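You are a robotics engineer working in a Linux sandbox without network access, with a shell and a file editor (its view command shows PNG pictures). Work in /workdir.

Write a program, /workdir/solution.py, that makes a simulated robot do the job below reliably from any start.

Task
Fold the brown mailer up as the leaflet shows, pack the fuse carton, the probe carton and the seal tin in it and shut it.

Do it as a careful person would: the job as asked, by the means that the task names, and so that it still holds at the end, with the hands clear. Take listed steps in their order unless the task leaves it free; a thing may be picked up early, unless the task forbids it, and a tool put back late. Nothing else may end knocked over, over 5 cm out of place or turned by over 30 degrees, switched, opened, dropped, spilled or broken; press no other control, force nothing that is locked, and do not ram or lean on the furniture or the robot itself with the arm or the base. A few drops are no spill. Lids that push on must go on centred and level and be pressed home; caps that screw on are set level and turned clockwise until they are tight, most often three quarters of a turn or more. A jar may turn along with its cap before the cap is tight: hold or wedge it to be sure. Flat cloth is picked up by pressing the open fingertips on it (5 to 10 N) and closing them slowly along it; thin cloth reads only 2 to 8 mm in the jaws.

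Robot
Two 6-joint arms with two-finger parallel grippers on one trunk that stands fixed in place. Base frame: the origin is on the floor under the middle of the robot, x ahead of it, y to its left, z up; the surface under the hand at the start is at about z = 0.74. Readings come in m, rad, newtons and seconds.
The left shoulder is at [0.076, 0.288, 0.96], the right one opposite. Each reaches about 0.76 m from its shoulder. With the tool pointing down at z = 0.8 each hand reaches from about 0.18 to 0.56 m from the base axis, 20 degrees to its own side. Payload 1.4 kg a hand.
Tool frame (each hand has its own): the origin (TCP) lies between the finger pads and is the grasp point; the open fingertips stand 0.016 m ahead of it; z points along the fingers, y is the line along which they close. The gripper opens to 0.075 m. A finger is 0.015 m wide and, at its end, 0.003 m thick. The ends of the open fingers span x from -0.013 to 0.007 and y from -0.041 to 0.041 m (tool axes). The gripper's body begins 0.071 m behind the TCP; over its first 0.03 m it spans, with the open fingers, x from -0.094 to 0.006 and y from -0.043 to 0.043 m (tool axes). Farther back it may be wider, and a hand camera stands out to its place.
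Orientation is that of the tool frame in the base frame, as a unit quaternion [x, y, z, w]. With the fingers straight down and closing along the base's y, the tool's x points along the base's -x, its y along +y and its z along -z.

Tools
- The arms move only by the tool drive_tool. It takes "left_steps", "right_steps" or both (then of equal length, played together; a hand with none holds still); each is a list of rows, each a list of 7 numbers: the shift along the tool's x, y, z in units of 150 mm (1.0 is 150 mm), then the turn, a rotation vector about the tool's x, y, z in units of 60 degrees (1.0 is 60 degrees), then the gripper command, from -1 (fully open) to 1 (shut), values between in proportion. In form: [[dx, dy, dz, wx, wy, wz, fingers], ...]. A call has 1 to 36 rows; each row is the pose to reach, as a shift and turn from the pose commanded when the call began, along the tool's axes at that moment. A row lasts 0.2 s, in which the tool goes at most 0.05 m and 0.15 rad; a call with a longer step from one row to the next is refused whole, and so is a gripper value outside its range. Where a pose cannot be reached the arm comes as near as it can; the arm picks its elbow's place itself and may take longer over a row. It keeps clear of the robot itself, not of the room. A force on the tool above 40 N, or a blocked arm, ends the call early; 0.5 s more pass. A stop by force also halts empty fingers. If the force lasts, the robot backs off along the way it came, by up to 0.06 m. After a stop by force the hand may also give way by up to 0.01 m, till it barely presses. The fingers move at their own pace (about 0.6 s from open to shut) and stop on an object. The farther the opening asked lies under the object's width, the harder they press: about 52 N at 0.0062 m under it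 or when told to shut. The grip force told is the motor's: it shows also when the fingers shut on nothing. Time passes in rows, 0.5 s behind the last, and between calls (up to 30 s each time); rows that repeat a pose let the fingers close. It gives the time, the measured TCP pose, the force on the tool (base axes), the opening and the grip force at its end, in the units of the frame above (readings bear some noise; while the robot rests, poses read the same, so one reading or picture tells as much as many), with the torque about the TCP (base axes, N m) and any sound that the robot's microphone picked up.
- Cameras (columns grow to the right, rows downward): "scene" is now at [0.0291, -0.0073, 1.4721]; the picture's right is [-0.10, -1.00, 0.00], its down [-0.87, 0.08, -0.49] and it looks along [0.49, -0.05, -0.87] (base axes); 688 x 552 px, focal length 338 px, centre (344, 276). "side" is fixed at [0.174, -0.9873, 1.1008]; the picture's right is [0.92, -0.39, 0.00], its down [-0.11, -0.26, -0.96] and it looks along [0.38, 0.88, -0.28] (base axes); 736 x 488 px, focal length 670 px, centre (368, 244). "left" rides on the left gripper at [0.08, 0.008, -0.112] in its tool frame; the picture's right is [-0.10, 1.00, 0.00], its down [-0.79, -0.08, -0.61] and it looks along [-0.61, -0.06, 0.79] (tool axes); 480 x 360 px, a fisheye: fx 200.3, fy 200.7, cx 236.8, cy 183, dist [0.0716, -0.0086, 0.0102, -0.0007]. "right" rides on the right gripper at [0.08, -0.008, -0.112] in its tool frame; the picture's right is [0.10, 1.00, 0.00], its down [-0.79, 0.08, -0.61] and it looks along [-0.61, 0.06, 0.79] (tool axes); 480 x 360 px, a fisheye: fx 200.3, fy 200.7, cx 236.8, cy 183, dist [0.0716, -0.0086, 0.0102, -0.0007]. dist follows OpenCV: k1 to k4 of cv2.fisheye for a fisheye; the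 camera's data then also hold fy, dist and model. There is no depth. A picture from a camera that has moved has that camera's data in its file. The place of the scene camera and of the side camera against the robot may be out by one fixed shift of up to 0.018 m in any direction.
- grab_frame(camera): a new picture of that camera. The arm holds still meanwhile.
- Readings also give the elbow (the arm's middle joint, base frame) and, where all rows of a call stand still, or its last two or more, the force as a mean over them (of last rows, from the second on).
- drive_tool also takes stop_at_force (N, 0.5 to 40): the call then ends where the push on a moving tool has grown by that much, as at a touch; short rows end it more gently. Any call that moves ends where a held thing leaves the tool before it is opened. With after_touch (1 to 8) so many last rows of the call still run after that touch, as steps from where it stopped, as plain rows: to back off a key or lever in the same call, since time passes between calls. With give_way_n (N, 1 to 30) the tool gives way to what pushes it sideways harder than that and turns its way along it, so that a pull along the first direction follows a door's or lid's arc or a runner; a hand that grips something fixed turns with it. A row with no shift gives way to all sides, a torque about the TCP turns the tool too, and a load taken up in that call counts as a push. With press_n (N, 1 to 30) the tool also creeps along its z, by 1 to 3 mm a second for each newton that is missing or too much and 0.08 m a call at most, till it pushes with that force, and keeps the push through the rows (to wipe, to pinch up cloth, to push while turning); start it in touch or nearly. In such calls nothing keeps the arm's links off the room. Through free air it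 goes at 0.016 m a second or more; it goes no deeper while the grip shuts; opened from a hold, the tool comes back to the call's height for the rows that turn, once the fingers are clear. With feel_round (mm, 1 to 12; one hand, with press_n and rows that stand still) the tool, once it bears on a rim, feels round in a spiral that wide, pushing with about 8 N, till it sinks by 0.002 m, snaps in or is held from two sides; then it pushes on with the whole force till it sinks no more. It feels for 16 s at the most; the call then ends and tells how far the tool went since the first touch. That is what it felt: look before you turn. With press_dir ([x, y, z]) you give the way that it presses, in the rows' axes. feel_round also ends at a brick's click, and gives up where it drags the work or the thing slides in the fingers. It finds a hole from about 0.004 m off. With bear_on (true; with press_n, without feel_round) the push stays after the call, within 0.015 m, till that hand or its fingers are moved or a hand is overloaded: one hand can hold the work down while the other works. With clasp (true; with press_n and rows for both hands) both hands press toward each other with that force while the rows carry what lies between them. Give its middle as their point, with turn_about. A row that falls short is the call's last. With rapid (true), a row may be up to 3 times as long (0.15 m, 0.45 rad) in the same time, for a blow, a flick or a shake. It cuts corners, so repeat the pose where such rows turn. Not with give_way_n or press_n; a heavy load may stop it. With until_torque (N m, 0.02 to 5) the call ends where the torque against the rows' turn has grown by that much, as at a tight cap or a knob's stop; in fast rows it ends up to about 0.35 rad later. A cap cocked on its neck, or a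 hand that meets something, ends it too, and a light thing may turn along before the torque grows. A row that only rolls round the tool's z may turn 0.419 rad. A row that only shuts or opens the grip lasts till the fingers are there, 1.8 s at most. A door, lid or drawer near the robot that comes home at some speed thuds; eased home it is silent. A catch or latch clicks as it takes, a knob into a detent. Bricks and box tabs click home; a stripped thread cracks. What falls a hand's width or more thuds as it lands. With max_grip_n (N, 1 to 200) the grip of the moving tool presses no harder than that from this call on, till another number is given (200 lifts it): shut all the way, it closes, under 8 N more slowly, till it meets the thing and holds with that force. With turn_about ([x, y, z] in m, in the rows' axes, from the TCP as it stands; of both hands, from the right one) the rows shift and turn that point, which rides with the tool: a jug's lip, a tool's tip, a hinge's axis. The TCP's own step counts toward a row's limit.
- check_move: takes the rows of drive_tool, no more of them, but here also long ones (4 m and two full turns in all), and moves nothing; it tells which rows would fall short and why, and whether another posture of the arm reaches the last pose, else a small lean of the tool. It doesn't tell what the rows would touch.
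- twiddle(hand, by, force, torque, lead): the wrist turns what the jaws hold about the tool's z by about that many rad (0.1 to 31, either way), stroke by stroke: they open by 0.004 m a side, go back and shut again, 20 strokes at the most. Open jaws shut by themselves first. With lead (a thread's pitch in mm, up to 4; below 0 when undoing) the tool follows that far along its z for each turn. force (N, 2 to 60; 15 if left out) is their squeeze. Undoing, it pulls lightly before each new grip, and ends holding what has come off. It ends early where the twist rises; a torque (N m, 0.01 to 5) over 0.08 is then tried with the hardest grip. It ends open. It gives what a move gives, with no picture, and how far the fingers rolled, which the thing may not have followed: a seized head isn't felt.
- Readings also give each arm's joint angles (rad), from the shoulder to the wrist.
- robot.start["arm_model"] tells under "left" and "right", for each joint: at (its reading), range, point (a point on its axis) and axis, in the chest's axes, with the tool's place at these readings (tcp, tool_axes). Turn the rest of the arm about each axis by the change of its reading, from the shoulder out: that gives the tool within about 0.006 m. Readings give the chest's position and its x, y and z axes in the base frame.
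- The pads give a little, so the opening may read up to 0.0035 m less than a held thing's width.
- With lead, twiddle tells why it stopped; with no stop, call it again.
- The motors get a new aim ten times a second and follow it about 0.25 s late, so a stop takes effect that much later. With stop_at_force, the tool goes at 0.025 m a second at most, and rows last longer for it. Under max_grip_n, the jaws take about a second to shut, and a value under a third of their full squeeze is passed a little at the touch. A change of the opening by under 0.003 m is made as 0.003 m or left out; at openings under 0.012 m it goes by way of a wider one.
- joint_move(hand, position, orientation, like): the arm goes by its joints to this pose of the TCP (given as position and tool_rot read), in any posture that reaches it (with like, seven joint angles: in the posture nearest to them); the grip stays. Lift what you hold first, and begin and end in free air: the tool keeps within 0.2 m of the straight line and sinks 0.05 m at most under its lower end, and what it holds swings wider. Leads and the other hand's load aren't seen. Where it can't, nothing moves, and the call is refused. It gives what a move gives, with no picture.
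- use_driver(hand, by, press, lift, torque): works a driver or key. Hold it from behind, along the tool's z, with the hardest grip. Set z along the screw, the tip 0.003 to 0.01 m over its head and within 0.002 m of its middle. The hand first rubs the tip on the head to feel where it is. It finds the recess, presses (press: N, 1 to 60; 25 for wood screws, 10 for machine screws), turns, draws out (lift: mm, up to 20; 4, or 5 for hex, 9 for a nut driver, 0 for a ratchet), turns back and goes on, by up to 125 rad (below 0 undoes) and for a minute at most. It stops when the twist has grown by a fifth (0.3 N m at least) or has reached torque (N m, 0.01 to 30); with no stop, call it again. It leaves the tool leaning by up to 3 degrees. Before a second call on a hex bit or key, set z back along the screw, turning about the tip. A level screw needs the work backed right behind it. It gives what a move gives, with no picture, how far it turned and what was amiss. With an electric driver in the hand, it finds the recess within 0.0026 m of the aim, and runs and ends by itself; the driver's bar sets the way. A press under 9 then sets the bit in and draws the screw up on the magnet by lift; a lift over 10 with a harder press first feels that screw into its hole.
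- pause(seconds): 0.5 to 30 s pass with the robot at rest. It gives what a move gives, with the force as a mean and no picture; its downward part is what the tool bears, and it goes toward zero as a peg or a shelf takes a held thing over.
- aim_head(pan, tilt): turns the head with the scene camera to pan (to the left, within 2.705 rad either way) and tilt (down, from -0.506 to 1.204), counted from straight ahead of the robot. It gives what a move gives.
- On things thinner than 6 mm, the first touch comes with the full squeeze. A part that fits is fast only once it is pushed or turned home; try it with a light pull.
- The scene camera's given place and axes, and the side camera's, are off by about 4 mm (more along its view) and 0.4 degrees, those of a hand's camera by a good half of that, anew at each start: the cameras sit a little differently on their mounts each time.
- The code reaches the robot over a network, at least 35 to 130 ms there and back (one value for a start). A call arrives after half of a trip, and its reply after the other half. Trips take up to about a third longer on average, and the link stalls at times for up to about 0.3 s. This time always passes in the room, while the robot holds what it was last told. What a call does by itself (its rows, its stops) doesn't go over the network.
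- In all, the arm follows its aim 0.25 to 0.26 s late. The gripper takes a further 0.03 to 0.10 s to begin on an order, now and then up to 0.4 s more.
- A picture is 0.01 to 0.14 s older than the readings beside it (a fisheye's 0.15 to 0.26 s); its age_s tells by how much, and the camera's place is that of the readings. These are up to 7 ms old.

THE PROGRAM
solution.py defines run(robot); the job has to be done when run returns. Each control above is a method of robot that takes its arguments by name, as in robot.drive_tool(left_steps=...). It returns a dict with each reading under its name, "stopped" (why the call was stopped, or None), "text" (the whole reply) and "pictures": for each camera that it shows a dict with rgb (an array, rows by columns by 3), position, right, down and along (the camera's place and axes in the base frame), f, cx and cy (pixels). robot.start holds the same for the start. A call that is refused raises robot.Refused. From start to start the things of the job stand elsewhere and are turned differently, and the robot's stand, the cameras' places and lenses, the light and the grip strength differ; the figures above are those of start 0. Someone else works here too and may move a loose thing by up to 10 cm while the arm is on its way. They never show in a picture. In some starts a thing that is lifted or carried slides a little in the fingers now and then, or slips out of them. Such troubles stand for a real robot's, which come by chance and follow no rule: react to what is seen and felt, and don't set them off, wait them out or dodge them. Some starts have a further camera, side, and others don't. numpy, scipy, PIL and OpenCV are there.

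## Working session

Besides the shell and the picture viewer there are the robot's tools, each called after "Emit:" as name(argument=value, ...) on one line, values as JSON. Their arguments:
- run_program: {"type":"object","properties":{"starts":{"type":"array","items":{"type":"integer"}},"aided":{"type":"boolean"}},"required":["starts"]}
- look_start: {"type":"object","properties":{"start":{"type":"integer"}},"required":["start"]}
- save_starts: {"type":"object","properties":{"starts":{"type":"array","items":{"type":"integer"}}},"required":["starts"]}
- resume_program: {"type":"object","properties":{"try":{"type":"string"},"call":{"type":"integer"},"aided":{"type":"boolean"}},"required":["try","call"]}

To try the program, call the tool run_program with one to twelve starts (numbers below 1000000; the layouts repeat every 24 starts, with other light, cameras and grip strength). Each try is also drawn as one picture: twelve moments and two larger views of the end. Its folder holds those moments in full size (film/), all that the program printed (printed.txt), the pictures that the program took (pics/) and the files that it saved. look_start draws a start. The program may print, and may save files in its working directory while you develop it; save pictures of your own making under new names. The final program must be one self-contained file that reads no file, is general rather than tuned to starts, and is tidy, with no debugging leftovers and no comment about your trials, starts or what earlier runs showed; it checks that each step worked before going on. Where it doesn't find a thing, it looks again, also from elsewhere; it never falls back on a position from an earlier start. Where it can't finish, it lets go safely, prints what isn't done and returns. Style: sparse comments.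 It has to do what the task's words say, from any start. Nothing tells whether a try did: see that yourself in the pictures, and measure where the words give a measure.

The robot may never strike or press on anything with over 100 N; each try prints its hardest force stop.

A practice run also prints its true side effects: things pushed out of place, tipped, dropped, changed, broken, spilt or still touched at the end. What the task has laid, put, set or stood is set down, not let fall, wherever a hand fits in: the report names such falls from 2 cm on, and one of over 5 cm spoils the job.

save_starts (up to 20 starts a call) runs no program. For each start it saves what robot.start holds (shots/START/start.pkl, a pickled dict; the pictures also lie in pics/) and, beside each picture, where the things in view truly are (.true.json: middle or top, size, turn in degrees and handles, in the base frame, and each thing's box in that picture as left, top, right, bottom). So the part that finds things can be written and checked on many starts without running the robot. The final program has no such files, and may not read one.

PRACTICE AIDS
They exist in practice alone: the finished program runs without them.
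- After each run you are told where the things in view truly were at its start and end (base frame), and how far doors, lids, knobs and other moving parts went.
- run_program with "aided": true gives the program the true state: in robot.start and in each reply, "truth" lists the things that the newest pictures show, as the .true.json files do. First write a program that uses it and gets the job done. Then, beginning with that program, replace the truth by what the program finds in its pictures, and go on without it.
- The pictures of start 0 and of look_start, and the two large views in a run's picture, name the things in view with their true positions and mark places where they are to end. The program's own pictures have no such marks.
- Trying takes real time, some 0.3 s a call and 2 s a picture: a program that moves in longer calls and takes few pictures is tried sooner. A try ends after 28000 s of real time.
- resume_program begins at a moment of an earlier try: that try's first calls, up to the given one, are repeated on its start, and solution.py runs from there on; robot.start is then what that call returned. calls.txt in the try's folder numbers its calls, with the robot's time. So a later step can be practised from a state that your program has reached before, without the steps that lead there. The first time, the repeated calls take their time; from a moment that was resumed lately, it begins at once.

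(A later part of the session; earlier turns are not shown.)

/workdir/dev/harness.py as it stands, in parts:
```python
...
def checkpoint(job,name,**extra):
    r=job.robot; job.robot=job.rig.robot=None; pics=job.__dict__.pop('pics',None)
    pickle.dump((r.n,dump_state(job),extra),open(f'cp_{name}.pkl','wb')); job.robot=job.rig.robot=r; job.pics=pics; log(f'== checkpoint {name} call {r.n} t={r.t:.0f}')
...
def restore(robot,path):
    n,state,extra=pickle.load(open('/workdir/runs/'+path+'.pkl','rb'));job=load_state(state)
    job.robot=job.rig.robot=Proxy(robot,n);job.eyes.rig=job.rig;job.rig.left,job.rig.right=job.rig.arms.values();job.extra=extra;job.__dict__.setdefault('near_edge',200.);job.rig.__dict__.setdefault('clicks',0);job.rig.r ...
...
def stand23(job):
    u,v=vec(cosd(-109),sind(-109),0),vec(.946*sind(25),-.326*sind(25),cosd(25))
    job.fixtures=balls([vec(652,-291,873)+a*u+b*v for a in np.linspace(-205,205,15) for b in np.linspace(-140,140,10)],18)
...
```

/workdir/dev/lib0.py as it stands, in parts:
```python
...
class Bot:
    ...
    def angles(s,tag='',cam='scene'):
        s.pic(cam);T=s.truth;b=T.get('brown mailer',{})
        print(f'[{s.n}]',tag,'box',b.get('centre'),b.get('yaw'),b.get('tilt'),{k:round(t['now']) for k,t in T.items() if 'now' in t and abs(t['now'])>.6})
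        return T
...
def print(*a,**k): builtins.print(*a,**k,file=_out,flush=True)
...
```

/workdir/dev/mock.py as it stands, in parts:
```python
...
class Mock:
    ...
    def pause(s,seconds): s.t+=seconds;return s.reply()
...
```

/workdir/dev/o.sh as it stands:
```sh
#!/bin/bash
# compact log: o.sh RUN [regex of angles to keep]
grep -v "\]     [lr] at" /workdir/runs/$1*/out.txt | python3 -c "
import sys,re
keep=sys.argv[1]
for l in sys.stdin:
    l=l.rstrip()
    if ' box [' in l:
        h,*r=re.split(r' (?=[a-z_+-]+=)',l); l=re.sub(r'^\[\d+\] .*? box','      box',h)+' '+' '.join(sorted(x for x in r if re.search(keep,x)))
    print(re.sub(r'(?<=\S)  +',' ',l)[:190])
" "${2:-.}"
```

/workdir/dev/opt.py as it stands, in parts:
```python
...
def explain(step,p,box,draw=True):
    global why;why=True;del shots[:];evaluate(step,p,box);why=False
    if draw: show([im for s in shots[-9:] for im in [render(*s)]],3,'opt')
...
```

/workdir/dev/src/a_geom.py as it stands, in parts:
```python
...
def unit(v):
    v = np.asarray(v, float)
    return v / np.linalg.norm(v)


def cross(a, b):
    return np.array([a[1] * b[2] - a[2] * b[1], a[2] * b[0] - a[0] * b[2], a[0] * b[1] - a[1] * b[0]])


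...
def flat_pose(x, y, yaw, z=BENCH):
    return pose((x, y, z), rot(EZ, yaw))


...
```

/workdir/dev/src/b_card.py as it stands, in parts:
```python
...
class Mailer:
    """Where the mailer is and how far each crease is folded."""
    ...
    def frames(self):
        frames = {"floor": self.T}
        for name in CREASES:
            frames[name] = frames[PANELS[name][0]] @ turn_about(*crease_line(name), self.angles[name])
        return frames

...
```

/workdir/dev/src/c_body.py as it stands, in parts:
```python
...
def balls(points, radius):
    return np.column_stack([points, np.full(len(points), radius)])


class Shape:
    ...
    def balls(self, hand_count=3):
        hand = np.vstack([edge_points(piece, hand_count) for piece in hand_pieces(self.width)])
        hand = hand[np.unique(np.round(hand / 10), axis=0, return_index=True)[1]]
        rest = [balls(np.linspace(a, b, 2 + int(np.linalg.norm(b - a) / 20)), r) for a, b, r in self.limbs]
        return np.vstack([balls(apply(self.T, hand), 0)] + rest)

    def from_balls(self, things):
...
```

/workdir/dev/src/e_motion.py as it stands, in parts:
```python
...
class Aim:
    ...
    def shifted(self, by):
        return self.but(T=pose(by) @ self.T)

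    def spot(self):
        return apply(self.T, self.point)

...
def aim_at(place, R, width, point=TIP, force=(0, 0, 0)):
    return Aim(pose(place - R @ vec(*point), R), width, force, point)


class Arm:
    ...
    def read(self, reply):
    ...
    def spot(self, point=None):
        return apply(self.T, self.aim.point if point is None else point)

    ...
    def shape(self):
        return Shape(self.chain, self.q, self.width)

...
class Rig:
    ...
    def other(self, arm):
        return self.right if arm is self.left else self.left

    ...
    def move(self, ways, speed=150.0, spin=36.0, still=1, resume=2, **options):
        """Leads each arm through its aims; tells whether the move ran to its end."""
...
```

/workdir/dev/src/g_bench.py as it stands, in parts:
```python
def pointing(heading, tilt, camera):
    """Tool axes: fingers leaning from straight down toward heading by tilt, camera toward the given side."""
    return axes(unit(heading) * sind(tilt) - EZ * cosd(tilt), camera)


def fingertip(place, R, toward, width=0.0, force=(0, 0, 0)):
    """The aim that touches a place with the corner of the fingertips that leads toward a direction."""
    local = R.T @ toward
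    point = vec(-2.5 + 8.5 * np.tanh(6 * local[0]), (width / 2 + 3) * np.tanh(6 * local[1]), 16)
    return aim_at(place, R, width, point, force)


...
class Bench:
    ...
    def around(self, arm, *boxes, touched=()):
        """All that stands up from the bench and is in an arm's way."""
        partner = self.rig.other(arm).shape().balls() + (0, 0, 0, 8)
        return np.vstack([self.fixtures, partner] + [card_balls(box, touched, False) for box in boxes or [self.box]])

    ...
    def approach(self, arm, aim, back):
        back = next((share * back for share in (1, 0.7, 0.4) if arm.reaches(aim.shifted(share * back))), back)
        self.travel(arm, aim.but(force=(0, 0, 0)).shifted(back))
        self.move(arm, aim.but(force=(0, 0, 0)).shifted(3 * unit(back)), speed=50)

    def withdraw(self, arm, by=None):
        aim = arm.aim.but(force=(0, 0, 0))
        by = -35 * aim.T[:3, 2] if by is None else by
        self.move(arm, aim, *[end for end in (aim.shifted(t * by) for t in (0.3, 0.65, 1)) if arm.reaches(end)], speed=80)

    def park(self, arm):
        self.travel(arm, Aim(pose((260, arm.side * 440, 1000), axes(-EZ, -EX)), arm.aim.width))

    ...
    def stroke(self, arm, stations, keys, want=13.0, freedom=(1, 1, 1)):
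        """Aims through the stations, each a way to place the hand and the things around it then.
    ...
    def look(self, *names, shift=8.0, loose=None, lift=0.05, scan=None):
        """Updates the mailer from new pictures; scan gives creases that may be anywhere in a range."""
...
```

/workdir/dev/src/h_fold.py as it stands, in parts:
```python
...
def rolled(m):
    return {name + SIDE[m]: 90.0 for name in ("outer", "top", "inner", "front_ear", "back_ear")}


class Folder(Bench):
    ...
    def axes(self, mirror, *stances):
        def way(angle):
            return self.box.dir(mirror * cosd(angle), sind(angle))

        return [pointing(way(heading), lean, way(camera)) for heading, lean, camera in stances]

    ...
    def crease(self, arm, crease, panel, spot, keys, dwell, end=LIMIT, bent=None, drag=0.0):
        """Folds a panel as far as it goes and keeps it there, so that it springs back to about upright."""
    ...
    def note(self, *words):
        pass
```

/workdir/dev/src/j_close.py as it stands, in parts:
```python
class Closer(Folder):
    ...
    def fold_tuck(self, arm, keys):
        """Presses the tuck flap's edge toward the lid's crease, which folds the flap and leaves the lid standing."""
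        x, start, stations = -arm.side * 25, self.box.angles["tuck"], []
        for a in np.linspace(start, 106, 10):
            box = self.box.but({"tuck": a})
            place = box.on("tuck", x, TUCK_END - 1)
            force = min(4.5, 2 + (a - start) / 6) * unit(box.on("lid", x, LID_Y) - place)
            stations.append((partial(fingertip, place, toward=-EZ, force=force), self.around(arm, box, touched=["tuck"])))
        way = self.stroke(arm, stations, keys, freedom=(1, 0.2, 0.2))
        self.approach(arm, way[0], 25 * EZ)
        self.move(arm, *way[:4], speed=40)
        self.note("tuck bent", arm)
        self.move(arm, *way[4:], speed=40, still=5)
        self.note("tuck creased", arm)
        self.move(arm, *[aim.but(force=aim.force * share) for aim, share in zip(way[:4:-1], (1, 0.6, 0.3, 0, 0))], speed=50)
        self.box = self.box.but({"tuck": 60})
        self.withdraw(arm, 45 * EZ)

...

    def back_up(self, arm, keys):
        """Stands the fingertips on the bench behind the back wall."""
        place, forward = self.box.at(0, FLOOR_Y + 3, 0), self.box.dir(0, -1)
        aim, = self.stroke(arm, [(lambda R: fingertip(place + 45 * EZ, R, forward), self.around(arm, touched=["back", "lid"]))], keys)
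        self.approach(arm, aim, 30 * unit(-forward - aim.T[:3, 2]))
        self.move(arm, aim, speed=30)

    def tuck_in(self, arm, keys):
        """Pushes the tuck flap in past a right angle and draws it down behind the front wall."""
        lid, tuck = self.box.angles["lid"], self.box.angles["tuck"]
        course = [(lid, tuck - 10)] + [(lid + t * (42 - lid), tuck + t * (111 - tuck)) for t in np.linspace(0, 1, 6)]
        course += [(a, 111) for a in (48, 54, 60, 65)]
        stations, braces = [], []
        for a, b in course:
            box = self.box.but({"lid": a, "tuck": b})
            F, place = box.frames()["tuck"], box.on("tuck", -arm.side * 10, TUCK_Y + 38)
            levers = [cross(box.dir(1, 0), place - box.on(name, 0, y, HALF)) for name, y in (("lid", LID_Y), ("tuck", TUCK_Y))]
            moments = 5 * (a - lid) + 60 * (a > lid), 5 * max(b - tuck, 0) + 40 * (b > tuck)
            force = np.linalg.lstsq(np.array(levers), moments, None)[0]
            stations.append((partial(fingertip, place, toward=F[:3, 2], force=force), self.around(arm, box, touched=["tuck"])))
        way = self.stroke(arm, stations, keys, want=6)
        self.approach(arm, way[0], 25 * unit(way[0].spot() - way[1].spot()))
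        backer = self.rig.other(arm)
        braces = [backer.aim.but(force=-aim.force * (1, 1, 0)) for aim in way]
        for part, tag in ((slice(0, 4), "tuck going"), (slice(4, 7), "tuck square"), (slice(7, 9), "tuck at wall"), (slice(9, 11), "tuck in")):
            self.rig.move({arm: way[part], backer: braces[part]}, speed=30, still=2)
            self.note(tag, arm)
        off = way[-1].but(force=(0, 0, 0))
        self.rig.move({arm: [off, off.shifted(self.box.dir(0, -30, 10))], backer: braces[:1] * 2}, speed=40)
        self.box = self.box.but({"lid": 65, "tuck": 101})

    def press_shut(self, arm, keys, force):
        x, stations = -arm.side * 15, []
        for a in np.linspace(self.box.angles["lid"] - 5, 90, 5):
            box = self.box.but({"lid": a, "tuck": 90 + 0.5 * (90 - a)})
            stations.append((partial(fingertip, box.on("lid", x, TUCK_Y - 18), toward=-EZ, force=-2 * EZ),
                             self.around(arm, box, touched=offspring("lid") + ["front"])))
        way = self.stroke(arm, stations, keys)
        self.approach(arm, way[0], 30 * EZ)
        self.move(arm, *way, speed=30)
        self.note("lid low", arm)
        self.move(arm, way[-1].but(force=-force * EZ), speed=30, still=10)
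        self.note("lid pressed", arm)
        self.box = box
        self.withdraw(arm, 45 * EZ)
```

Emit:
resume_program(try="043_start23", call=411, aided=true)

```text
start 23: the program ran to its end; ended at 935 s after 31 calls; force stops 0; side effects: none; picture: runs/044_start23/film.png
truly, at the start (base frame, m): brown mailer middle [0.431, 0.051, 0.741], turned 2.0 degrees; fuse carton middle [0.232, 0.382, 0.748], turned 14.0 degrees; brown mailer inside top [0.431, 0.055, 0.743], turned 2.0 degrees; probe carton middle [0.26, 0.316, 0.75], turned -177.0 degrees; seal tin middle [0.248, -0.416, 0.748], turned -86.0 degrees; brown mailer left front ear middle [0.311, -0.047, 0.741], turned to -0.0 degrees (shut 90.0, open 0.0); brown mailer left lid wing middle [0.313, 0.237, 0.741], turned to 0.0 degrees (shut 90.0, open 0.0); brown mailer left back ear middle [0.305, 0.141, 0.741], turned to 0.0 degrees (shut 90.0, open 0.0); brown mailer left wall top middle [0.261, 0.046, 0.741], turned to 0.0 degrees (shut 90.0, open 0.0); brown mailer left inner wall middle [0.224, 0.045, 0.741], turned to 0.0 degrees (shut 90.0, open 0.0); brown mailer left outer wall middle [0.298, 0.047, 0.741], turned to 0.0 degrees (shut 90.0, open 0.0); brown mailer lid middle [0.425, 0.24, 0.741], turned to -0.0 degrees (shut 90.0, open 0.0); brown mailer front wall middle [0.433, -0.045, 0.741], turned to 0.0 degrees (shut 90.0, open 0.0); brown mailer back wall middle [0.428, 0.146, 0.741], turned to -0.0 degrees (shut 90.0, open 0.0); brown mailer tuck flap middle [0.423, 0.33, 0.741], turned to -0.0 degrees (shut 90.0, open 0.0); brown mailer right lid wing middle [0.538, 0.244, 0.741], turned to 0.0 degrees (shut 90.0, open 0.0)
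truly, at the end (base frame, m): brown mailer middle [0.268, -0.005, 0.741], turned -99.0 degrees; fuse carton middle [0.232, 0.382, 0.748], turned 14.0 degrees; brown mailer inside top [0.272, -0.006, 0.743], turned -99.0 degrees; probe carton middle [0.26, 0.316, 0.75], turned -177.0 degrees; seal tin middle [0.248, -0.416, 0.748], turned -86.0 degrees; brown mailer right lid wing middle [0.255, -0.089, 0.837], turned to 94.2 degrees (shut 90.0, open 0.0); brown mailer left lid wing middle [0.282, 0.078, 0.837], turned to 96.7 degrees (shut 90.0, open 0.0); brown mailer right wall top middle [0.253, -0.099, 0.809], turned to 93.1 degrees (shut 90.0, open 0.0); brown mailer left wall top middle [0.283, 0.089, 0.809], turned to 92.4 degrees (shut 90.0, open 0.0); brown mailer right outer wall middle [0.253, -0.103, 0.776], turned to 89.6 degrees (shut 90.0, open 0.0); brown mailer left front ear middle [0.25, 0.094, 0.774], turned to 89.6 degrees (shut 90.0, open 0.0); brown mailer left outer wall middle [0.284, 0.092, 0.776], turned to 89.6 degrees (shut 90.0, open 0.0); brown mailer right inner wall middle [0.254, -0.096, 0.776], turned to 86.3 degrees (shut 90.0, open 0.0); brown mailer left inner wall middle [0.283, 0.085, 0.776], turned to 87.0 degrees (shut 90.0, open 0.0)
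truly, parts that move: brown mailer left front ear turns from 90 (shut) to 0 (open) degrees: -0 at the start, -0 to 89.6 on the way, 89.6 at the end; brown mailer left lid wing turns from 90 (shut) to 0 (open) degrees: 0 at the start, 0 to 162.8 on the way, 96.7 at the end; brown mailer left back ear turns from 90 (shut) to 0 (open) degrees: 0 at the start, 0 to 0 on the way, 0 at the end; brown mailer left wall top turns from 90 (shut) to 0 (open) degrees: 0 at the start, 0 to 92.5 on the way, 92.4 at the end; brown mailer left inner wall turns from 90 (shut) to 0 (open) degrees: 0 at the start, 0 to 87 on the way, 87 at the end; brown mailer left outer wall turns from 90 (shut) to 0 (open) degrees: 0 at the start, 0 to 89.6 on the way, 89.6 at the end; brown mailer lid turns from 90 (shut) to 0 (open) degrees: -0 at the start, -6.8 to 75.3 on the way, 41.3 at the end; brown mailer front wall turns from 90 (shut) to 0 (open) degrees: 0 at the start, 0 to 91.1 on the way, 90.2 at the end
```

```bash
cd /workdir; dev/o.sh 044 '(wing.|lid|tuck)'
```

```text
[414] backed l at [ 0. 62.7 44.4] off [ 0. -1.7 -0.6] push [ 0.4 0.6 -0.2] felt [ 0.6 -2.7 -0.4] w 0.0
      box [407, -1, 741] -90.0 0 lid=42 wing+=94 wing-=97
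[418] tuck going r at [ 14.5 -46.2 141.1] off [ 4.5 4.5 -0.4] push [-0.3 2.3 -1.8] felt [-0.4 1.8 -2.4] w 0.0
      box [403, -1, 741] -89.0 0 lid=42 tuck=81 wing+=94 wing-=97
[420] tuck square r at [ 19.6 -32.1 122.9] off [ 9.6 2.9 -4. ] push [-0.9 6.1 -3.6] felt [-0.6 6.2 -5.1] w 0.0
      box [398, -6, 748] -84.0 6 lid=46 tuck=115 wing+=94 wing-=97
[422] tuck at wall r at [ 24.9 -33.9 104.2] off [14.9 10.9 -1.2] push [-0.5 2.2 -1.3] felt [ 0.6 0.7 -1.4] w 0.0
      box [364, -15, 755] -80.0 13 lid=32 tuck=68 wing+=94 wing-=97
[424] tuck in r at [ 25. -33.6 89. ] off [15. 16.1 4.9] push [-0.1 0.3 0.1] felt [ 0.1 0.1 -1.8] w 0.0
      box [355, -14, 751] -81.0 9 lid=31 tuck=64 wing+=94 wing-=97
[426] left r at [ 11.6 -79.6 93.6] off [ 1.6 0.1 -0.6] push [ 0.3 -0.7 0.2] felt [ 0.4 -0.7 0.7] w 0.0
      box [362, -9, 741] -85.0 0 lid=32 tuck=60 wing+=94 wing-=97
[431] fit m=0.43 n=389 [361.5 -7.5 740. ] -85.9 | true [362, -9, 741] -85.0 lid=39~1(32) tuck=101~8(60)
== checkpoint tucked call 431 t=893
[434] lid low r at [ 14.3 -30.5 76.9] off [-0.7 8.4 4.2] push [-0.3 -1.1 -2.2] felt [-0.5 -0.1 -2.7] w 0.0
      box [281, -6, 741] -98.0 0 lid=46 tuck=57 wing+=94 wing-=97
[436] lid pressed r at [ 17.4 -32.4 70.4] off [ 2.4 6.6 -2.3] push [ 1.2 -2.8 -6.2] felt [ -0.1 -0.8 -11.5] w 0.0
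      box [272, -6, 742] -99.0 0 lid=42 tuck=57 wing+=94 wing-=97
[438] left r at [ 16.3 -37.9 117.5] off [ 1.3 1.1 -0.2] push [-0.4 -0.2 0. ] felt [-0.6 -0.2 1.2] w 0.0
      box [268, -5, 741] -99.0 0 lid=41 tuck=57 wing+=94 wing-=97
[442] fit m=0.96 n=214 [263.4 -6.3 740. ] -98.2 | true [268, -5, 741] -99.0 lid=82~2(nan)
```

```bash
cd /workdir/dev; python3 - <<'E'
s=open('src/j_close.py').read()
a=s.index('    def back_up'); b=s.index('    def press_shut')
s=s[:a]+'''    def back_up(self, arm, keys):
        """Lays the fingers against the back wall, just under the lid's crease."""
        place, forward = self.box.at(-arm.side * -8, FLOOR_Y + 3, WALL - 6), self.box.dir(0, -1)
        aim, = self.stroke(arm, [(lambda R: fingertip(place, R, forward), self.around(arm, touched=["back", "lid"]))], keys)
        self.approach(arm, aim, 30 * unit(-forward - aim.T[:3, 2]))
        self.move(arm, aim, speed=30)

    def tuck_in(self, arm, keys):
        """Pushes the tuck flap in past a right angle and draws it down behind the front wall."""
        lid, tuck = self.box.angles["lid"], self.box.angles["tuck"]
        course = [(lid, tuck - 12)] + [(lid + min(1, 2 * t) * (50 - lid), tuck + t * (112 - tuck)) for t in np.linspace(0, 1, 6)]
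        course += [(a, 112) for a in (54, 58, 62, 66)]

        def tips(place, normal, force, R):
            return aim_at(place, R, 60.0, (-2.5 + 8.5 * np.tanh(6 * R[:, 0] @ normal), 0, 16), force)

        stations = []
        for a, b in course:
            box = self.box.but({"lid": a, "tuck": b})
            normal, place = box.frames()["tuck"][:3, 2], box.on("tuck", 0, TUCK_Y + 31)
            levers = [cross(box.dir(1, 0), place - box.on(name, 0, y, HALF)) for name, y in (("lid", LID_Y), ("tuck", TUCK_Y))]
            moments = 5 * max(a - lid, 0) + 60 * (b > tuck), 3.3 * max(b - tuck, 0) + 35 * (b > tuck)
            force = np.linalg.lstsq(np.array(levers), moments, None)[0]
            stations.append((partial(tips, place, normal, force), self.around(arm, box, touched=["tuck"])))
        way = self.stroke(arm, stations, keys, want=2, freedom=(0, 1, 0))
        self.approach(arm, way[0], 25 * unit(way[0].spot() - way[1].spot()))
        backer = self.rig.other(arm)
        braces = [backer.aim.but(force=-0.8 * aim.force * (1, 1, 0)) for aim in way]
        for part, tag in ((slice(0, 4), "tuck going"), (slice(4, 7), "tuck square"), (slice(7, 9), "tuck at wall"), (slice(9, 11), "tuck in")):
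            self.rig.move({arm: way[part], backer: braces[part]}, speed=30, still=2)
            self.note(tag, arm)
        off = way[-1].but(force=(0, 0, 0))
        self.rig.move({arm: [off, off.shifted(self.box.dir(0, -30, 15))], backer: braces[:1] * 2}, speed=40)
        self.box = self.box.but({"lid": 65, "tuck": 101})

'''+s[b:]
s=s.replace("-arm.side * -8","-arm.side * 8")
open('src/j_close.py','w').write(s)
E
cat > /workdir/solution.py <<'E'
exec(open('/workdir/dev/harness.py').read())
def run(robot):
    job=restore(robot,'043_start23/cp_lowered'); rig=job.rig; L,R=rig.left,rig.right; stand23(job)
    job.back_up(L,job.axes(1,(-15,52,180))); job.note('backed',L)
    job.tuck_in(R,job.axes(1,(90,52,-90))); job.note('left',R)
    job.withdraw(L); job.park(L)
    job.look('scene','right',loose={'lid':10,'tuck':8}); checkpoint(job,'tucked')
    if job.box.match<.7: return
    job.press_shut(R,job.axes(1,(140,35,-40)),10); job.note('left',R)
    job.park(R); job.robot.pause(seconds=20); job.look('scene',loose={'lid':10})
E
DOG=200 timeout 220 python3 mock.py 23 2>&1 | tail -12
```

```text
   stroke right room 2 bend 1 [(90, 52, -90)]
== checkpoint tucked call 431 t=27
 cpu 4.228490829467773
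```

Emit:
resume_program(try="043_start23", call=411, aided=true)

```text
start 23: the program ran to its end; ended at 939 s after 34 calls; force stops 0; side effects: none; picture: runs/045_start23/film.png
truly, at the start (base frame, m): brown mailer middle [0.431, 0.051, 0.741], turned 2.0 degrees; fuse carton middle [0.232, 0.382, 0.748], turned 14.0 degrees; brown mailer inside top [0.431, 0.055, 0.743], turned 2.0 degrees; probe carton middle [0.26, 0.316, 0.75], turned -177.0 degrees; seal tin middle [0.248, -0.416, 0.748], turned -86.0 degrees; brown mailer left front ear middle [0.311, -0.047, 0.741], turned to -0.0 degrees (shut 90.0, open 0.0); brown mailer left lid wing middle [0.313, 0.237, 0.741], turned to 0.0 degrees (shut 90.0, open 0.0); brown mailer left back ear middle [0.305, 0.141, 0.741], turned to 0.0 degrees (shut 90.0, open 0.0); brown mailer left wall top middle [0.261, 0.046, 0.741], turned to 0.0 degrees (shut 90.0, open 0.0); brown mailer left inner wall middle [0.224, 0.045, 0.741], turned to 0.0 degrees (shut 90.0, open 0.0); brown mailer left outer wall middle [0.298, 0.047, 0.741], turned to 0.0 degrees (shut 90.0, open 0.0); brown mailer lid middle [0.425, 0.24, 0.741], turned to -0.0 degrees (shut 90.0, open 0.0); brown mailer front wall middle [0.433, -0.045, 0.741], turned to 0.0 degrees (shut 90.0, open 0.0); brown mailer back wall middle [0.428, 0.146, 0.741], turned to -0.0 degrees (shut 90.0, open 0.0); brown mailer tuck flap middle [0.423, 0.33, 0.741], turned to -0.0 degrees (shut 90.0, open 0.0); brown mailer right lid wing middle [0.538, 0.244, 0.741], turned to 0.0 degrees (shut 90.0, open 0.0)
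truly, at the end (base frame, m): brown mailer middle [0.475, -0.006, 0.741], turned -86.0 degrees; fuse carton middle [0.232, 0.382, 0.748], turned 14.0 degrees; brown mailer inside top [0.479, -0.006, 0.743], turned -86.0 degrees; probe carton middle [0.26, 0.316, 0.75], turned -177.0 degrees; seal tin middle [0.248, -0.416, 0.748], turned -86.0 degrees; brown mailer left lid wing middle [0.473, 0.078, 0.842], turned to 96.8 degrees (shut 90.0, open 0.0); brown mailer left wall top middle [0.469, 0.089, 0.809], turned to 92.4 degrees (shut 90.0, open 0.0)
truly, parts that move: brown mailer left front ear turns from 90 (shut) to 0 (open) degrees: -0 at the start, -0 to -0 on the way, -0 at the end; brown mailer left lid wing turns from 90 (shut) to 0 (open) degrees: 0 at the start, 0 to 97 on the way, 96.8 at the end; brown mailer left back ear turns from 90 (shut) to 0 (open) degrees: 0 at the start, 0 to 0 on the way, 0 at the end; brown mailer left wall top turns from 90 (shut) to 0 (open) degrees: 0 at the start, 0 to 92.4 on the way, 92.4 at the end; brown mailer left inner wall turns from 90 (shut) to 0 (open) degrees: 0 at the start, 0 to 87 on the way, 87 at the end; brown mailer left outer wall turns from 90 (shut) to 0 (open) degrees: 0 at the start, 0 to 89.6 on the way, 89.6 at the end; brown mailer lid turns from 90 (shut) to 0 (open) degrees: -0 at the start, -0 to 65.1 on the way, 37.2 at the end; brown mailer front wall turns from 90 (shut) to 0 (open) degrees: 0 at the start, 0 to 90.2 on the way, 90.2 at the end
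```

```bash
cd /workdir; dev/o.sh 045 '(lid|tuck)'
```

```text
[414] backed l at [-7.7 63.2 61.4] off [ 0.3 -1.3 -0.6] push [ 0.1 0.2 -0.3] felt [-0.6 -2. -0.6] w 0.0
      box [407, -1, 741] -90.0 0 lid=42
   stroke right room 2 bend 1 [(90, 52, -90)]
[418] tuck going r at [ 1.9 -50.3 128.1] off [ 1.9 1.5 -5.1] push [ 0.3 1.2 -0.9] felt [ 0.6 1.5 -2.1] w 59.6
      box [408, -1, 741] -90.0 0 lid=49 tuck=81
[420] tuck square r at [ 8.6 -39.1 107.8] off [ 8.6 0.1 -11.3] push [0.1 2.9 0.2] felt [-0.6 4.1 -1.7] w 59.6
      box [407, -1, 741] -90.0 0 lid=45 tuck=114
[422] tuck at wall r at [ 4.6 -41.4 99. ] off [ 4.6 3.7 -5.4] push [ 0.3 3.2 -0.2] felt [ 0.6 2.8 -1.9] w 59.6
      box [405, -2, 741] -89.0 0 lid=44 tuck=115
[424] tuck in r at [ 3.6 -43.9 87.3] off [ 3.6 5. -1.8] push [-0.1 4.1 -0.3] felt [-0.1 4.4 -2.1] w 59.6
      box [404, -2, 741] -90.0 0 lid=50 tuck=115
   ![426] right hand out of reach, approached as far as the arm can: row 7 (row 7: the arm would meet the robot's body; short by 0.01 m and 0.0 rad)
[427] left r at [ 1.3 -63.6 96.1] off [0. 0. 0.] push [ 1.3 -0.2 0.3] felt [ 1.1 -0.2 0.1] w 59.6
      box [411, -2, 741] -90.0 0 lid=47 tuck=81
[433] fit m=0.93 n=290 [406.1 -0.8 740.1] -89.0 | true [411, -2, 741] -90.0 lid=43~0(41) tuck=116~7(67)
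== checkpoint tucked call 433 t=897
[437] lid low r at [ 20.3 -44.9 64.9] off [ 5.3 -5.9 -7.8] push [ 0.2 -0.2 -0. ] felt [ 1.9 -1.7 -1.1] w 0.0
      box [462, 1, 742] -92.0 0 lid=62 tuck=74
[439] lid pressed r at [ 47.2 -75.9 31.9] off [ 32.2 -37. -40.8] push [ 0.8 -0.7 1.4] felt [-0.3 0.3 -1. ] w 0.0
      box [467, -1, 741] -91.0 0 lid=45 tuck=70
[441] left r at [ 14.9 -38.7 118.4] off [-0. 0.3 0.7] push [-0.3 0.3 -0.4] felt [ 0.8 -0.3 0.7] w 0.0
      box [471, 1, 741] -91.0 0 lid=37 tuck=67
[445] fit m=0.98 n=177 [470.5 -3.2 740.1] -85.6 | true [475, -6, 741] -86.0 lid=91~10(nan)
```

```bash
cd /workdir/dev
python3 - <<'E'
s=open('src/j_close.py').read()
a=s.index('    def tuck_in'); b=s.index('    def press_shut')
s=s[:a]+'''    def tuck_in(self, arm):
        """With the jaws astride the lid's edge, one finger pushes the tuck flap in and the other takes the lid down."""
        lid, tuck = self.box.angles["lid"], self.box.angles["tuck"]
        course = [(lid, tuck - 12)] + [(lid + min(1, 2 * t) * (48 - lid), tuck + t * (113 - tuck)) for t in np.linspace(0, 1, 6)]
        course += [(a, 113) for a in (53, 58, 63, 68)]
        stations, backward = [], self.box.dir(0, 1)
        for a, b in course:
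            box = self.box.but({"lid": a, "tuck": b})
            normal, place = box.frames()["tuck"][:3, 2], box.on("tuck", 0, TUCK_Y + 33)
            force = (0.1 * max(b - tuck, 0) + 1.0 * (b > tuck)) * normal + 0.09 * max(a - 48, 0) * box.frames()["lid"][:3, 2]
            stations.append((partial(finger, place, inward=backward, width=41.0, toward=EZ * 0, force=force),
                             self.around(arm, box, touched=["tuck", "lid"])))
        keys = [pointing(backward, lean, self.box.dir(-arm.side, 0)) for lean in (22, 24, 34)]
        way = self.stroke(arm, stations, keys, want=3, freedom=(0.5, 0.2, 0.1))
        self.approach(arm, way[0], 25 * EZ)
        backer = self.rig.other(arm)
        braces = [backer.aim.but(force=-0.7 * aim.force * (1, 1, 0)) for aim in way]
        for part, tag in ((slice(0, 4), "tuck going"), (slice(4, 7), "tuck square"), (slice(7, 9), "tuck at wall"), (slice(9, 11), "tuck in")):
            self.rig.move({arm: way[part], backer: braces[part]}, speed=30, still=2)
            self.note(tag, arm)
        off = way[-1].but(force=(0, 0, 0))
        self.rig.move({arm: [off.but(width=60.0), off.shifted(self.box.dir(0, -10, 55)).but(width=60.0)], backer: braces[:1] * 2}, speed=40)
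        self.box = self.box.but({"lid": 67, "tuck": 101})

'''+s[b:]
open('src/j_close.py','w').write(s)
E
sed -i "s|job.tuck_in(R,job.axes(1,(90,52,-90)))|job.tuck_in(R)|; s|if job.box.match<.7: return|if job.box.angles['lid']<55: return|" ../solution.py
DOG=200 timeout 220 python3 mock.py 23 2>&1 | tail -12
```

```text
== checkpoint tucked call 431 t=27
 cpu 2.0292017459869385
```

Emit:
resume_program(try="043_start23", call=411, aided=true)

```text
start 23: the program crashed; ended at 881 s after 10 calls; force stops 0; side effects: none; picture: runs/046_start23/film.png
truly, at the start (base frame, m): brown mailer middle [0.431, 0.051, 0.741], turned 2.0 degrees; fuse carton middle [0.232, 0.382, 0.748], turned 14.0 degrees; brown mailer inside top [0.431, 0.055, 0.743], turned 2.0 degrees; probe carton middle [0.26, 0.316, 0.75], turned -177.0 degrees; seal tin middle [0.248, -0.416, 0.748], turned -86.0 degrees; brown mailer left front ear middle [0.311, -0.047, 0.741], turned to -0.0 degrees (shut 90.0, open 0.0); brown mailer left lid wing middle [0.313, 0.237, 0.741], turned to 0.0 degrees (shut 90.0, open 0.0); brown mailer left back ear middle [0.305, 0.141, 0.741], turned to 0.0 degrees (shut 90.0, open 0.0); brown mailer left wall top middle [0.261, 0.046, 0.741], turned to 0.0 degrees (shut 90.0, open 0.0); brown mailer left inner wall middle [0.224, 0.045, 0.741], turned to 0.0 degrees (shut 90.0, open 0.0); brown mailer left outer wall middle [0.298, 0.047, 0.741], turned to 0.0 degrees (shut 90.0, open 0.0); brown mailer lid middle [0.425, 0.24, 0.741], turned to -0.0 degrees (shut 90.0, open 0.0); brown mailer front wall middle [0.433, -0.045, 0.741], turned to 0.0 degrees (shut 90.0, open 0.0); brown mailer back wall middle [0.428, 0.146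, 0.741], turned to -0.0 degrees (shut 90.0, open 0.0); brown mailer tuck flap middle [0.423, 0.33, 0.741], turned to -0.0 degrees (shut 90.0, open 0.0); brown mailer right lid wing middle [0.538, 0.244, 0.741], turned to 0.0 degrees (shut 90.0, open 0.0)
truly, at the end (base frame, m): brown mailer middle [0.407, -0.001, 0.741], turned -90.0 degrees; fuse carton middle [0.232, 0.382, 0.748], turned 14.0 degrees; probe carton middle [0.26, 0.316, 0.75], turned -177.0 degrees; seal tin middle [0.248, -0.416, 0.748], turned -86.0 degrees; brown mailer back wall middle [0.468, -0.001, 0.776], turned to 91.1 degrees (shut 90.0, open 0.0); brown mailer tuck flap middle [0.356, -0.001, 0.892], turned to 58.3 degrees (shut 90.0, open 0.0); brown mailer lid middle [0.427, -0.001, 0.854], turned to 41.5 degrees (shut 90.0, open 0.0); brown mailer left lid wing middle [0.408, 0.083, 0.837], turned to 97.0 degrees (shut 90.0, open 0.0); brown mailer left wall top middle [0.407, 0.094, 0.809], turned to 92.4 degrees (shut 90.0, open 0.0); brown mailer left inner wall middle [0.407, 0.091, 0.776], turned to 87.0 degrees (shut 90.0, open 0.0); brown mailer left outer wall middle [0.407, 0.098, 0.776], turned to 89.6 degrees (shut 90.0, open 0.0); brown mailer right lid wing middle [0.408, -0.086, 0.837], turned to 94.4 degrees (shut 90.0, open 0.0); brown mailer right wall top middle [0.407, -0.096, 0.809], turned to 93.1 degrees (shut 90.0, open 0.0); brown mailer right inner wall middle [0.407, -0.092, 0.776], turned to 86.3 degrees (shut 90.0, open 0.0); brown mailer front wall middle [0.346, -0.001, 0.775], turned to 90.2 degrees (shut 90.0, open 0.0); brown mailer right outer wall middle [0.407, -0.099, 0.776], turned to 89.6 degrees (shut 90.0, open 0.0)
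truly, parts that move: brown mailer left front ear turns from 90 (shut) to 0 (open) degrees: -0 at the start, -0 to -0 on the way, -0 at the end; brown mailer left lid wing turns from 90 (shut) to 0 (open) degrees: 0 at the start, 0 to 97 on the way, 97 at the end; brown mailer left back ear turns from 90 (shut) to 0 (open) degrees: 0 at the start, 0 to 0 on the way, 0 at the end; brown mailer left wall top turns from 90 (shut) to 0 (open) degrees: 0 at the start, 0 to 92.4 on the way, 92.4 at the end; brown mailer left inner wall turns from 90 (shut) to 0 (open) degrees: 0 at the start, 0 to 87 on the way, 87 at the end; brown mailer left outer wall turns from 90 (shut) to 0 (open) degrees: 0 at the start, 0 to 89.6 on the way, 89.6 at the end; brown mailer lid turns from 90 (shut) to 0 (open) degrees: -0 at the start, -0 to 41.5 on the way, 41.5 at the end; brown mailer front wall turns from 90 (shut) to 0 (open) degrees: 0 at the start, 0 to 90.2 on the way, 90.2 at the end
Traceback (most recent call last):
  File "solution.py", line 5, in run
    job.tuck_in(R); job.note('left',R)
    ~~~~~~~~~~~^^^
  File "/workdir/dev/src/j_close.py", line 88, in tuck_in
    self.approach(arm, way[0], 25 * EZ)
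    ~~~~~~~~~~~~~^^^^^^^^^^^^^^^^^^^^^^
  File "/workdir/dev/src/g_bench.py", line 57, in approach
    self.travel(arm, aim.but(force=(0, 0, 0)).shifted(back))
    ~~~~~~~~~~~^^^^^^^^^^^^^^^^^^^^^^^^^^^^^^^^^^^^^^^^^^^^^
  File "/workdir/dev/src/g_bench.py", line 53, in travel
    self.rig.travel(arm, goal, self.obstacles(), margin)
    ~~~~~~~~~~~~~~~^^^^^^^^^^^^^^^^^^^^^^^^^^^^^^^^^^^^^
  File "<string>", line 93, in _logged_travel
  File "/workdir/dev/src/e_motion.py", line 307, in travel
    raise Failed(f"the {arm.name} arm finds no free way")
<run_path>.Failed: the right arm finds no free way
```

```bash
cd /workdir; dev/o.sh 046 '(lid|tuck)'
```

```text
[414] backed l at [-8.7 63.5 60.9] off [-0.7 -1. -1.1] push [ 0.3 0.2 -0.5] felt [-1.6 -3.3 0.1] w 0.0
      box [407, -1, 741] -90.0 0 lid=42
   ![416] right hand out of reach, approached as far as the arm can: row 15 (row 15: the arm would meet the other arm; short by 0.005 m and 0.017 rad)
   ![418] right hand out of reach, approached as far as the arm can: row 1 (row 1: the arm would meet the other arm; short by 0.01 m and 0.052 rad)
   ![420] right hand out of reach, approached as far as the arm can: row 1 (row 1: the arm would meet the other arm; short by 0.006 m and 0.035 rad)
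   travel from [373.7 -14.7 950.8] [ 53. 29. 78. 60. 107. -39.] slack 28 furn 183 things 27 partner 21
   travel to [364.9 -1.9 949.7] [ 55. 29. 78. 59. 108. -39.] slack 29 furn 173 things 29 partner 14
```

```bash
cd /workdir/dev; python3 - <<'E'
s=open('src/j_close.py').read()
s=s.replace("def tuck_in(self, arm):","def tuck_in(self, arm, keys):").replace("        keys = [pointing(backward, lean, self.box.dir(-arm.side, 0)) for lean in (22, 24, 34)]\n","")
open('src/j_close.py','w').write(s)
E
cat > o_close.py <<'E'
exec(open('/workdir/dev/opt.py').read())
exec(open('/workdir/dev/harness.py').read().split("_out=open")[1].split("def stand23")[1].split("_travel")[0].join(["def stand23",""]))
tray={'back':90,'lid':42,'tuck':58,'front':90,'wing+':93,'wing-':93}|rolled(1)|rolled(-1)
box=Mailer(flat_pose(403,0,-90),tray)
stand23(job)
def tin(back,side):
    job.back_up(L,job.axes(1,back))
    job.tuck_in(R,[axes(job.box.dir(-np.tan(np.radians(side)),np.tan(np.radians(l)),-1),job.box.dir(1,0)) for l in (22,24,34)])
for back,side in(((-15,52,180),0),((-15,52,180),20),((-15,62,180),30),((-15,62,-90),20)):
    explain(tin,dict(back=back,side=side),box,side==0)
    print([L.shape().from_balls(R.shape().balls())])
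E
OMP_NUM_THREADS=1 timeout 500 python3 o_close.py
```

```text
   left [16] worst: joint 4 110 furn 56 partner 449 fixt 192
   right [ 3  5  9 13 15 15 17 17 17 17 12] worst: joint 3 101 furn 162 partner 3 fixt 389
[np.float64(27.25917566687656)]
   left [16] worst: joint 4 110 furn 56 partner 449 fixt 192
   right [14 14 15 16 16 17 17 17 17 16 11] worst: joint 2 160 furn 107 partner 60 fixt 339
[np.float64(69.10427899010806)]
   left [16] worst: joint 4 79 furn 32 partner 465 fixt 197
   right [14 14 15 15 16 16 16 16 16 16 10] worst: joint 2 137 furn 105 partner 62 fixt 318
[np.float64(76.33110007547147)]
   left [17] worst: joint 4 78 furn 55 partner 483 fixt 188
   right [14 14 15 16 16 17 17 17 17 16 11] worst: joint 2 160 furn 107 partner 66 fixt 339
[np.float64(79.93385425394068)]
```

```bash
cd /workdir/dev; python3 - <<'E'
s=open('src/j_close.py').read()
s=s.replace("def tuck_in(self, arm, keys):","def tuck_in(self, arm):").replace("toward=EZ * 0","toward=-EZ")
s=s.replace("        way = self.stroke(arm, stations, keys, want=3,","""        keys = [axes(self.box.dir(0.36 * arm.side, slope, -1), self.box.dir(-arm.side, 0)) for slope in (0.4, 0.45, 0.67)]
        way = self.stroke(arm, stations, keys, want=3,""")
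open('src/j_close.py','w').write(s)
E
sed -i 's/shape().balls() + (0, 0, 0, 8)/shape().balls() + (0, 0, 0, 14)/' src/g_bench.py
DOG=200 timeout 220 python3 mock.py 23 2>&1 | tail -12
```

```text
== checkpoint tucked call 431 t=27
 cpu 1.6292610168457031
```

Emit:
resume_program(try="043_start23", call=411, aided=true)

```text
start 23: the program ran to its end; ended at 932 s after 31 calls; force stops 0; side effects: none; picture: runs/047_start23/film.png
truly, at the start (base frame, m): brown mailer middle [0.431, 0.051, 0.741], turned 2.0 degrees; fuse carton middle [0.232, 0.382, 0.748], turned 14.0 degrees; brown mailer inside top [0.431, 0.055, 0.743], turned 2.0 degrees; probe carton middle [0.26, 0.316, 0.75], turned -177.0 degrees; seal tin middle [0.248, -0.416, 0.748], turned -86.0 degrees; brown mailer left front ear middle [0.311, -0.047, 0.741], turned to -0.0 degrees (shut 90.0, open 0.0); brown mailer left lid wing middle [0.313, 0.237, 0.741], turned to 0.0 degrees (shut 90.0, open 0.0); brown mailer left back ear middle [0.305, 0.141, 0.741], turned to 0.0 degrees (shut 90.0, open 0.0); brown mailer left wall top middle [0.261, 0.046, 0.741], turned to 0.0 degrees (shut 90.0, open 0.0); brown mailer left inner wall middle [0.224, 0.045, 0.741], turned to 0.0 degrees (shut 90.0, open 0.0); brown mailer left outer wall middle [0.298, 0.047, 0.741], turned to 0.0 degrees (shut 90.0, open 0.0); brown mailer lid middle [0.425, 0.24, 0.741], turned to -0.0 degrees (shut 90.0, open 0.0); brown mailer front wall middle [0.433, -0.045, 0.741], turned to 0.0 degrees (shut 90.0, open 0.0); brown mailer back wall middle [0.428, 0.146, 0.741], turned to -0.0 degrees (shut 90.0, open 0.0); brown mailer tuck flap middle [0.423, 0.33, 0.741], turned to -0.0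 degrees (shut 90.0, open 0.0); brown mailer right lid wing middle [0.538, 0.244, 0.741], turned to 0.0 degrees (shut 90.0, open 0.0)
truly, at the end (base frame, m): brown mailer middle [0.408, -0.004, 0.741], turned -88.0 degrees; fuse carton middle [0.232, 0.382, 0.748], turned 14.0 degrees; probe carton middle [0.26, 0.316, 0.75], turned -177.0 degrees; seal tin middle [0.248, -0.416, 0.748], turned -86.0 degrees; brown mailer left wall top middle [0.405, 0.091, 0.809], turned to 92.4 degrees (shut 90.0, open 0.0); brown mailer right wall top middle [0.411, -0.099, 0.809], turned to 93.1 degrees (shut 90.0, open 0.0); brown mailer left outer wall middle [0.404, 0.094, 0.776], turned to 89.6 degrees (shut 90.0, open 0.0); brown mailer left inner wall middle [0.405, 0.087, 0.776], turned to 87.0 degrees (shut 90.0, open 0.0); brown mailer right outer wall middle [0.411, -0.103, 0.776], turned to 89.6 degrees (shut 90.0, open 0.0); brown mailer left lid wing middle [0.406, 0.08, 0.782], turned to 96.9 degrees (shut 90.0, open 0.0); brown mailer right inner wall middle [0.41, -0.095, 0.776], turned to 86.3 degrees (shut 90.0, open 0.0); brown mailer right lid wing middle [0.411, -0.089, 0.782], turned to 94.4 degrees (shut 90.0, open 0.0)
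truly, parts that move: brown mailer left front ear turns from 90 (shut) to 0 (open) degrees: -0 at the start, -0 to 89.6 on the way, 89.6 at the end; brown mailer left lid wing turns from 90 (shut) to 0 (open) degrees: 0 at the start, 0 to 97 on the way, 96.9 at the end; brown mailer left back ear turns from 90 (shut) to 0 (open) degrees: 0 at the start, 0 to 0 on the way, 0 at the end; brown mailer left wall top turns from 90 (shut) to 0 (open) degrees: 0 at the start, 0 to 92.4 on the way, 92.4 at the end; brown mailer left inner wall turns from 90 (shut) to 0 (open) degrees: 0 at the start, 0 to 87 on the way, 87 at the end; brown mailer left outer wall turns from 90 (shut) to 0 (open) degrees: 0 at the start, 0 to 89.6 on the way, 89.6 at the end; brown mailer lid turns from 90 (shut) to 0 (open) degrees: -0 at the start, -0 to 91.3 on the way, 91.3 at the end; brown mailer front wall turns from 90 (shut) to 0 (open) degrees: 0 at the start, 0 to 90.2 on the way, 89.4 at the end
```

```bash
cd /workdir; dev/o.sh 047 '(lid|tuck)'
```

```text
[414] backed l at [-8.4 63.1 62. ] off [-0.4 -1.4 0. ] push [ 0. 0.1 -0.1] felt [-0.5 -1.9 -0.6] w 0.0
      box [407, -1, 741] -90.0 0 lid=42
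[418] tuck going r at [ 5.1 -54.2 127.3] off [ 5.1 -2.7 -7.8] push [0.4 0.8 0. ] felt [-0.1 1.1 -2. ] w 41.8
      box [409, -2, 741] -89.0 0 lid=50 tuck=73
[420] tuck square r at [ 5.8 -30.2 123.2] off [5.8 7.4 2.7] push [-1. 5.4 -2.5] felt [-0.5 4.8 -2.9] w 42.0
      box [409, -3, 742] -89.0 0 lid=45 tuck=115
[422] tuck at wall r at [ 5.6 -38.4 104.9] off [5.6 6.5 2.5] push [-1. 5.3 -2.3] felt [-0.8 4.2 -3. ] w 41.8
      box [410, -3, 741] -88.0 0 lid=55 tuck=115
[424] tuck in r at [ 5.5 -42.3 85.3] off [5.5 6.7 2.2] push [-0.5 4.2 -0.6] felt [ 0.3 3.5 -2.7] w 41.8
      box [411, -3, 741] -88.0 0 lid=66 tuck=115
[426] left r at [ 0.1 -58.6 138.4] off [0.1 0.4 0.2] push [ 0.2 -0.3 -0. ] felt [ 0.3 -0.1 0.6] w 60.0
      box [410, -3, 741] -88.0 0 lid=64 tuck=105
[431] fit m=0.97 n=226 [406. -0.1 740. ] -87.2 | true [409, -2, 741] -88.0 lid=66~0(64) tuck=103~2(105)
== checkpoint tucked call 431 t=894
[434] lid low r at [ 16.5 -36.6 72.4] off [ 1.5 2.4 -0.3] push [-0.1 -0.5 -1.7] felt [-0.2 -1. -2.6] w 0.0
      box [409, -2, 741] -88.0 0 lid=88 tuck=91
[436] lid pressed r at [ 17.9 -37.7 68.3] off [ 2.9 1.3 -4.4] push [ 0.8 -1.6 -7.4] felt [ -0.1 -0.4 -10.9] w 0.0
      box [408, -4, 741] -88.0 0 lid=91 tuck=88
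[438] left r at [ 15.5 -37.4 117.5] off [ 0.5 1.6 -0.2] push [-0.2 -0.2 0.2] felt [-0.4 -0.4 0.8] w 0.0
      box [408, -4, 741] -88.0 0 lid=91 tuck=88
[442] fit m=0.98 n=183 [403.1 -2. 740. ] -87.3 | true [408, -4, 741] -88.0 lid=88~9(nan)
```

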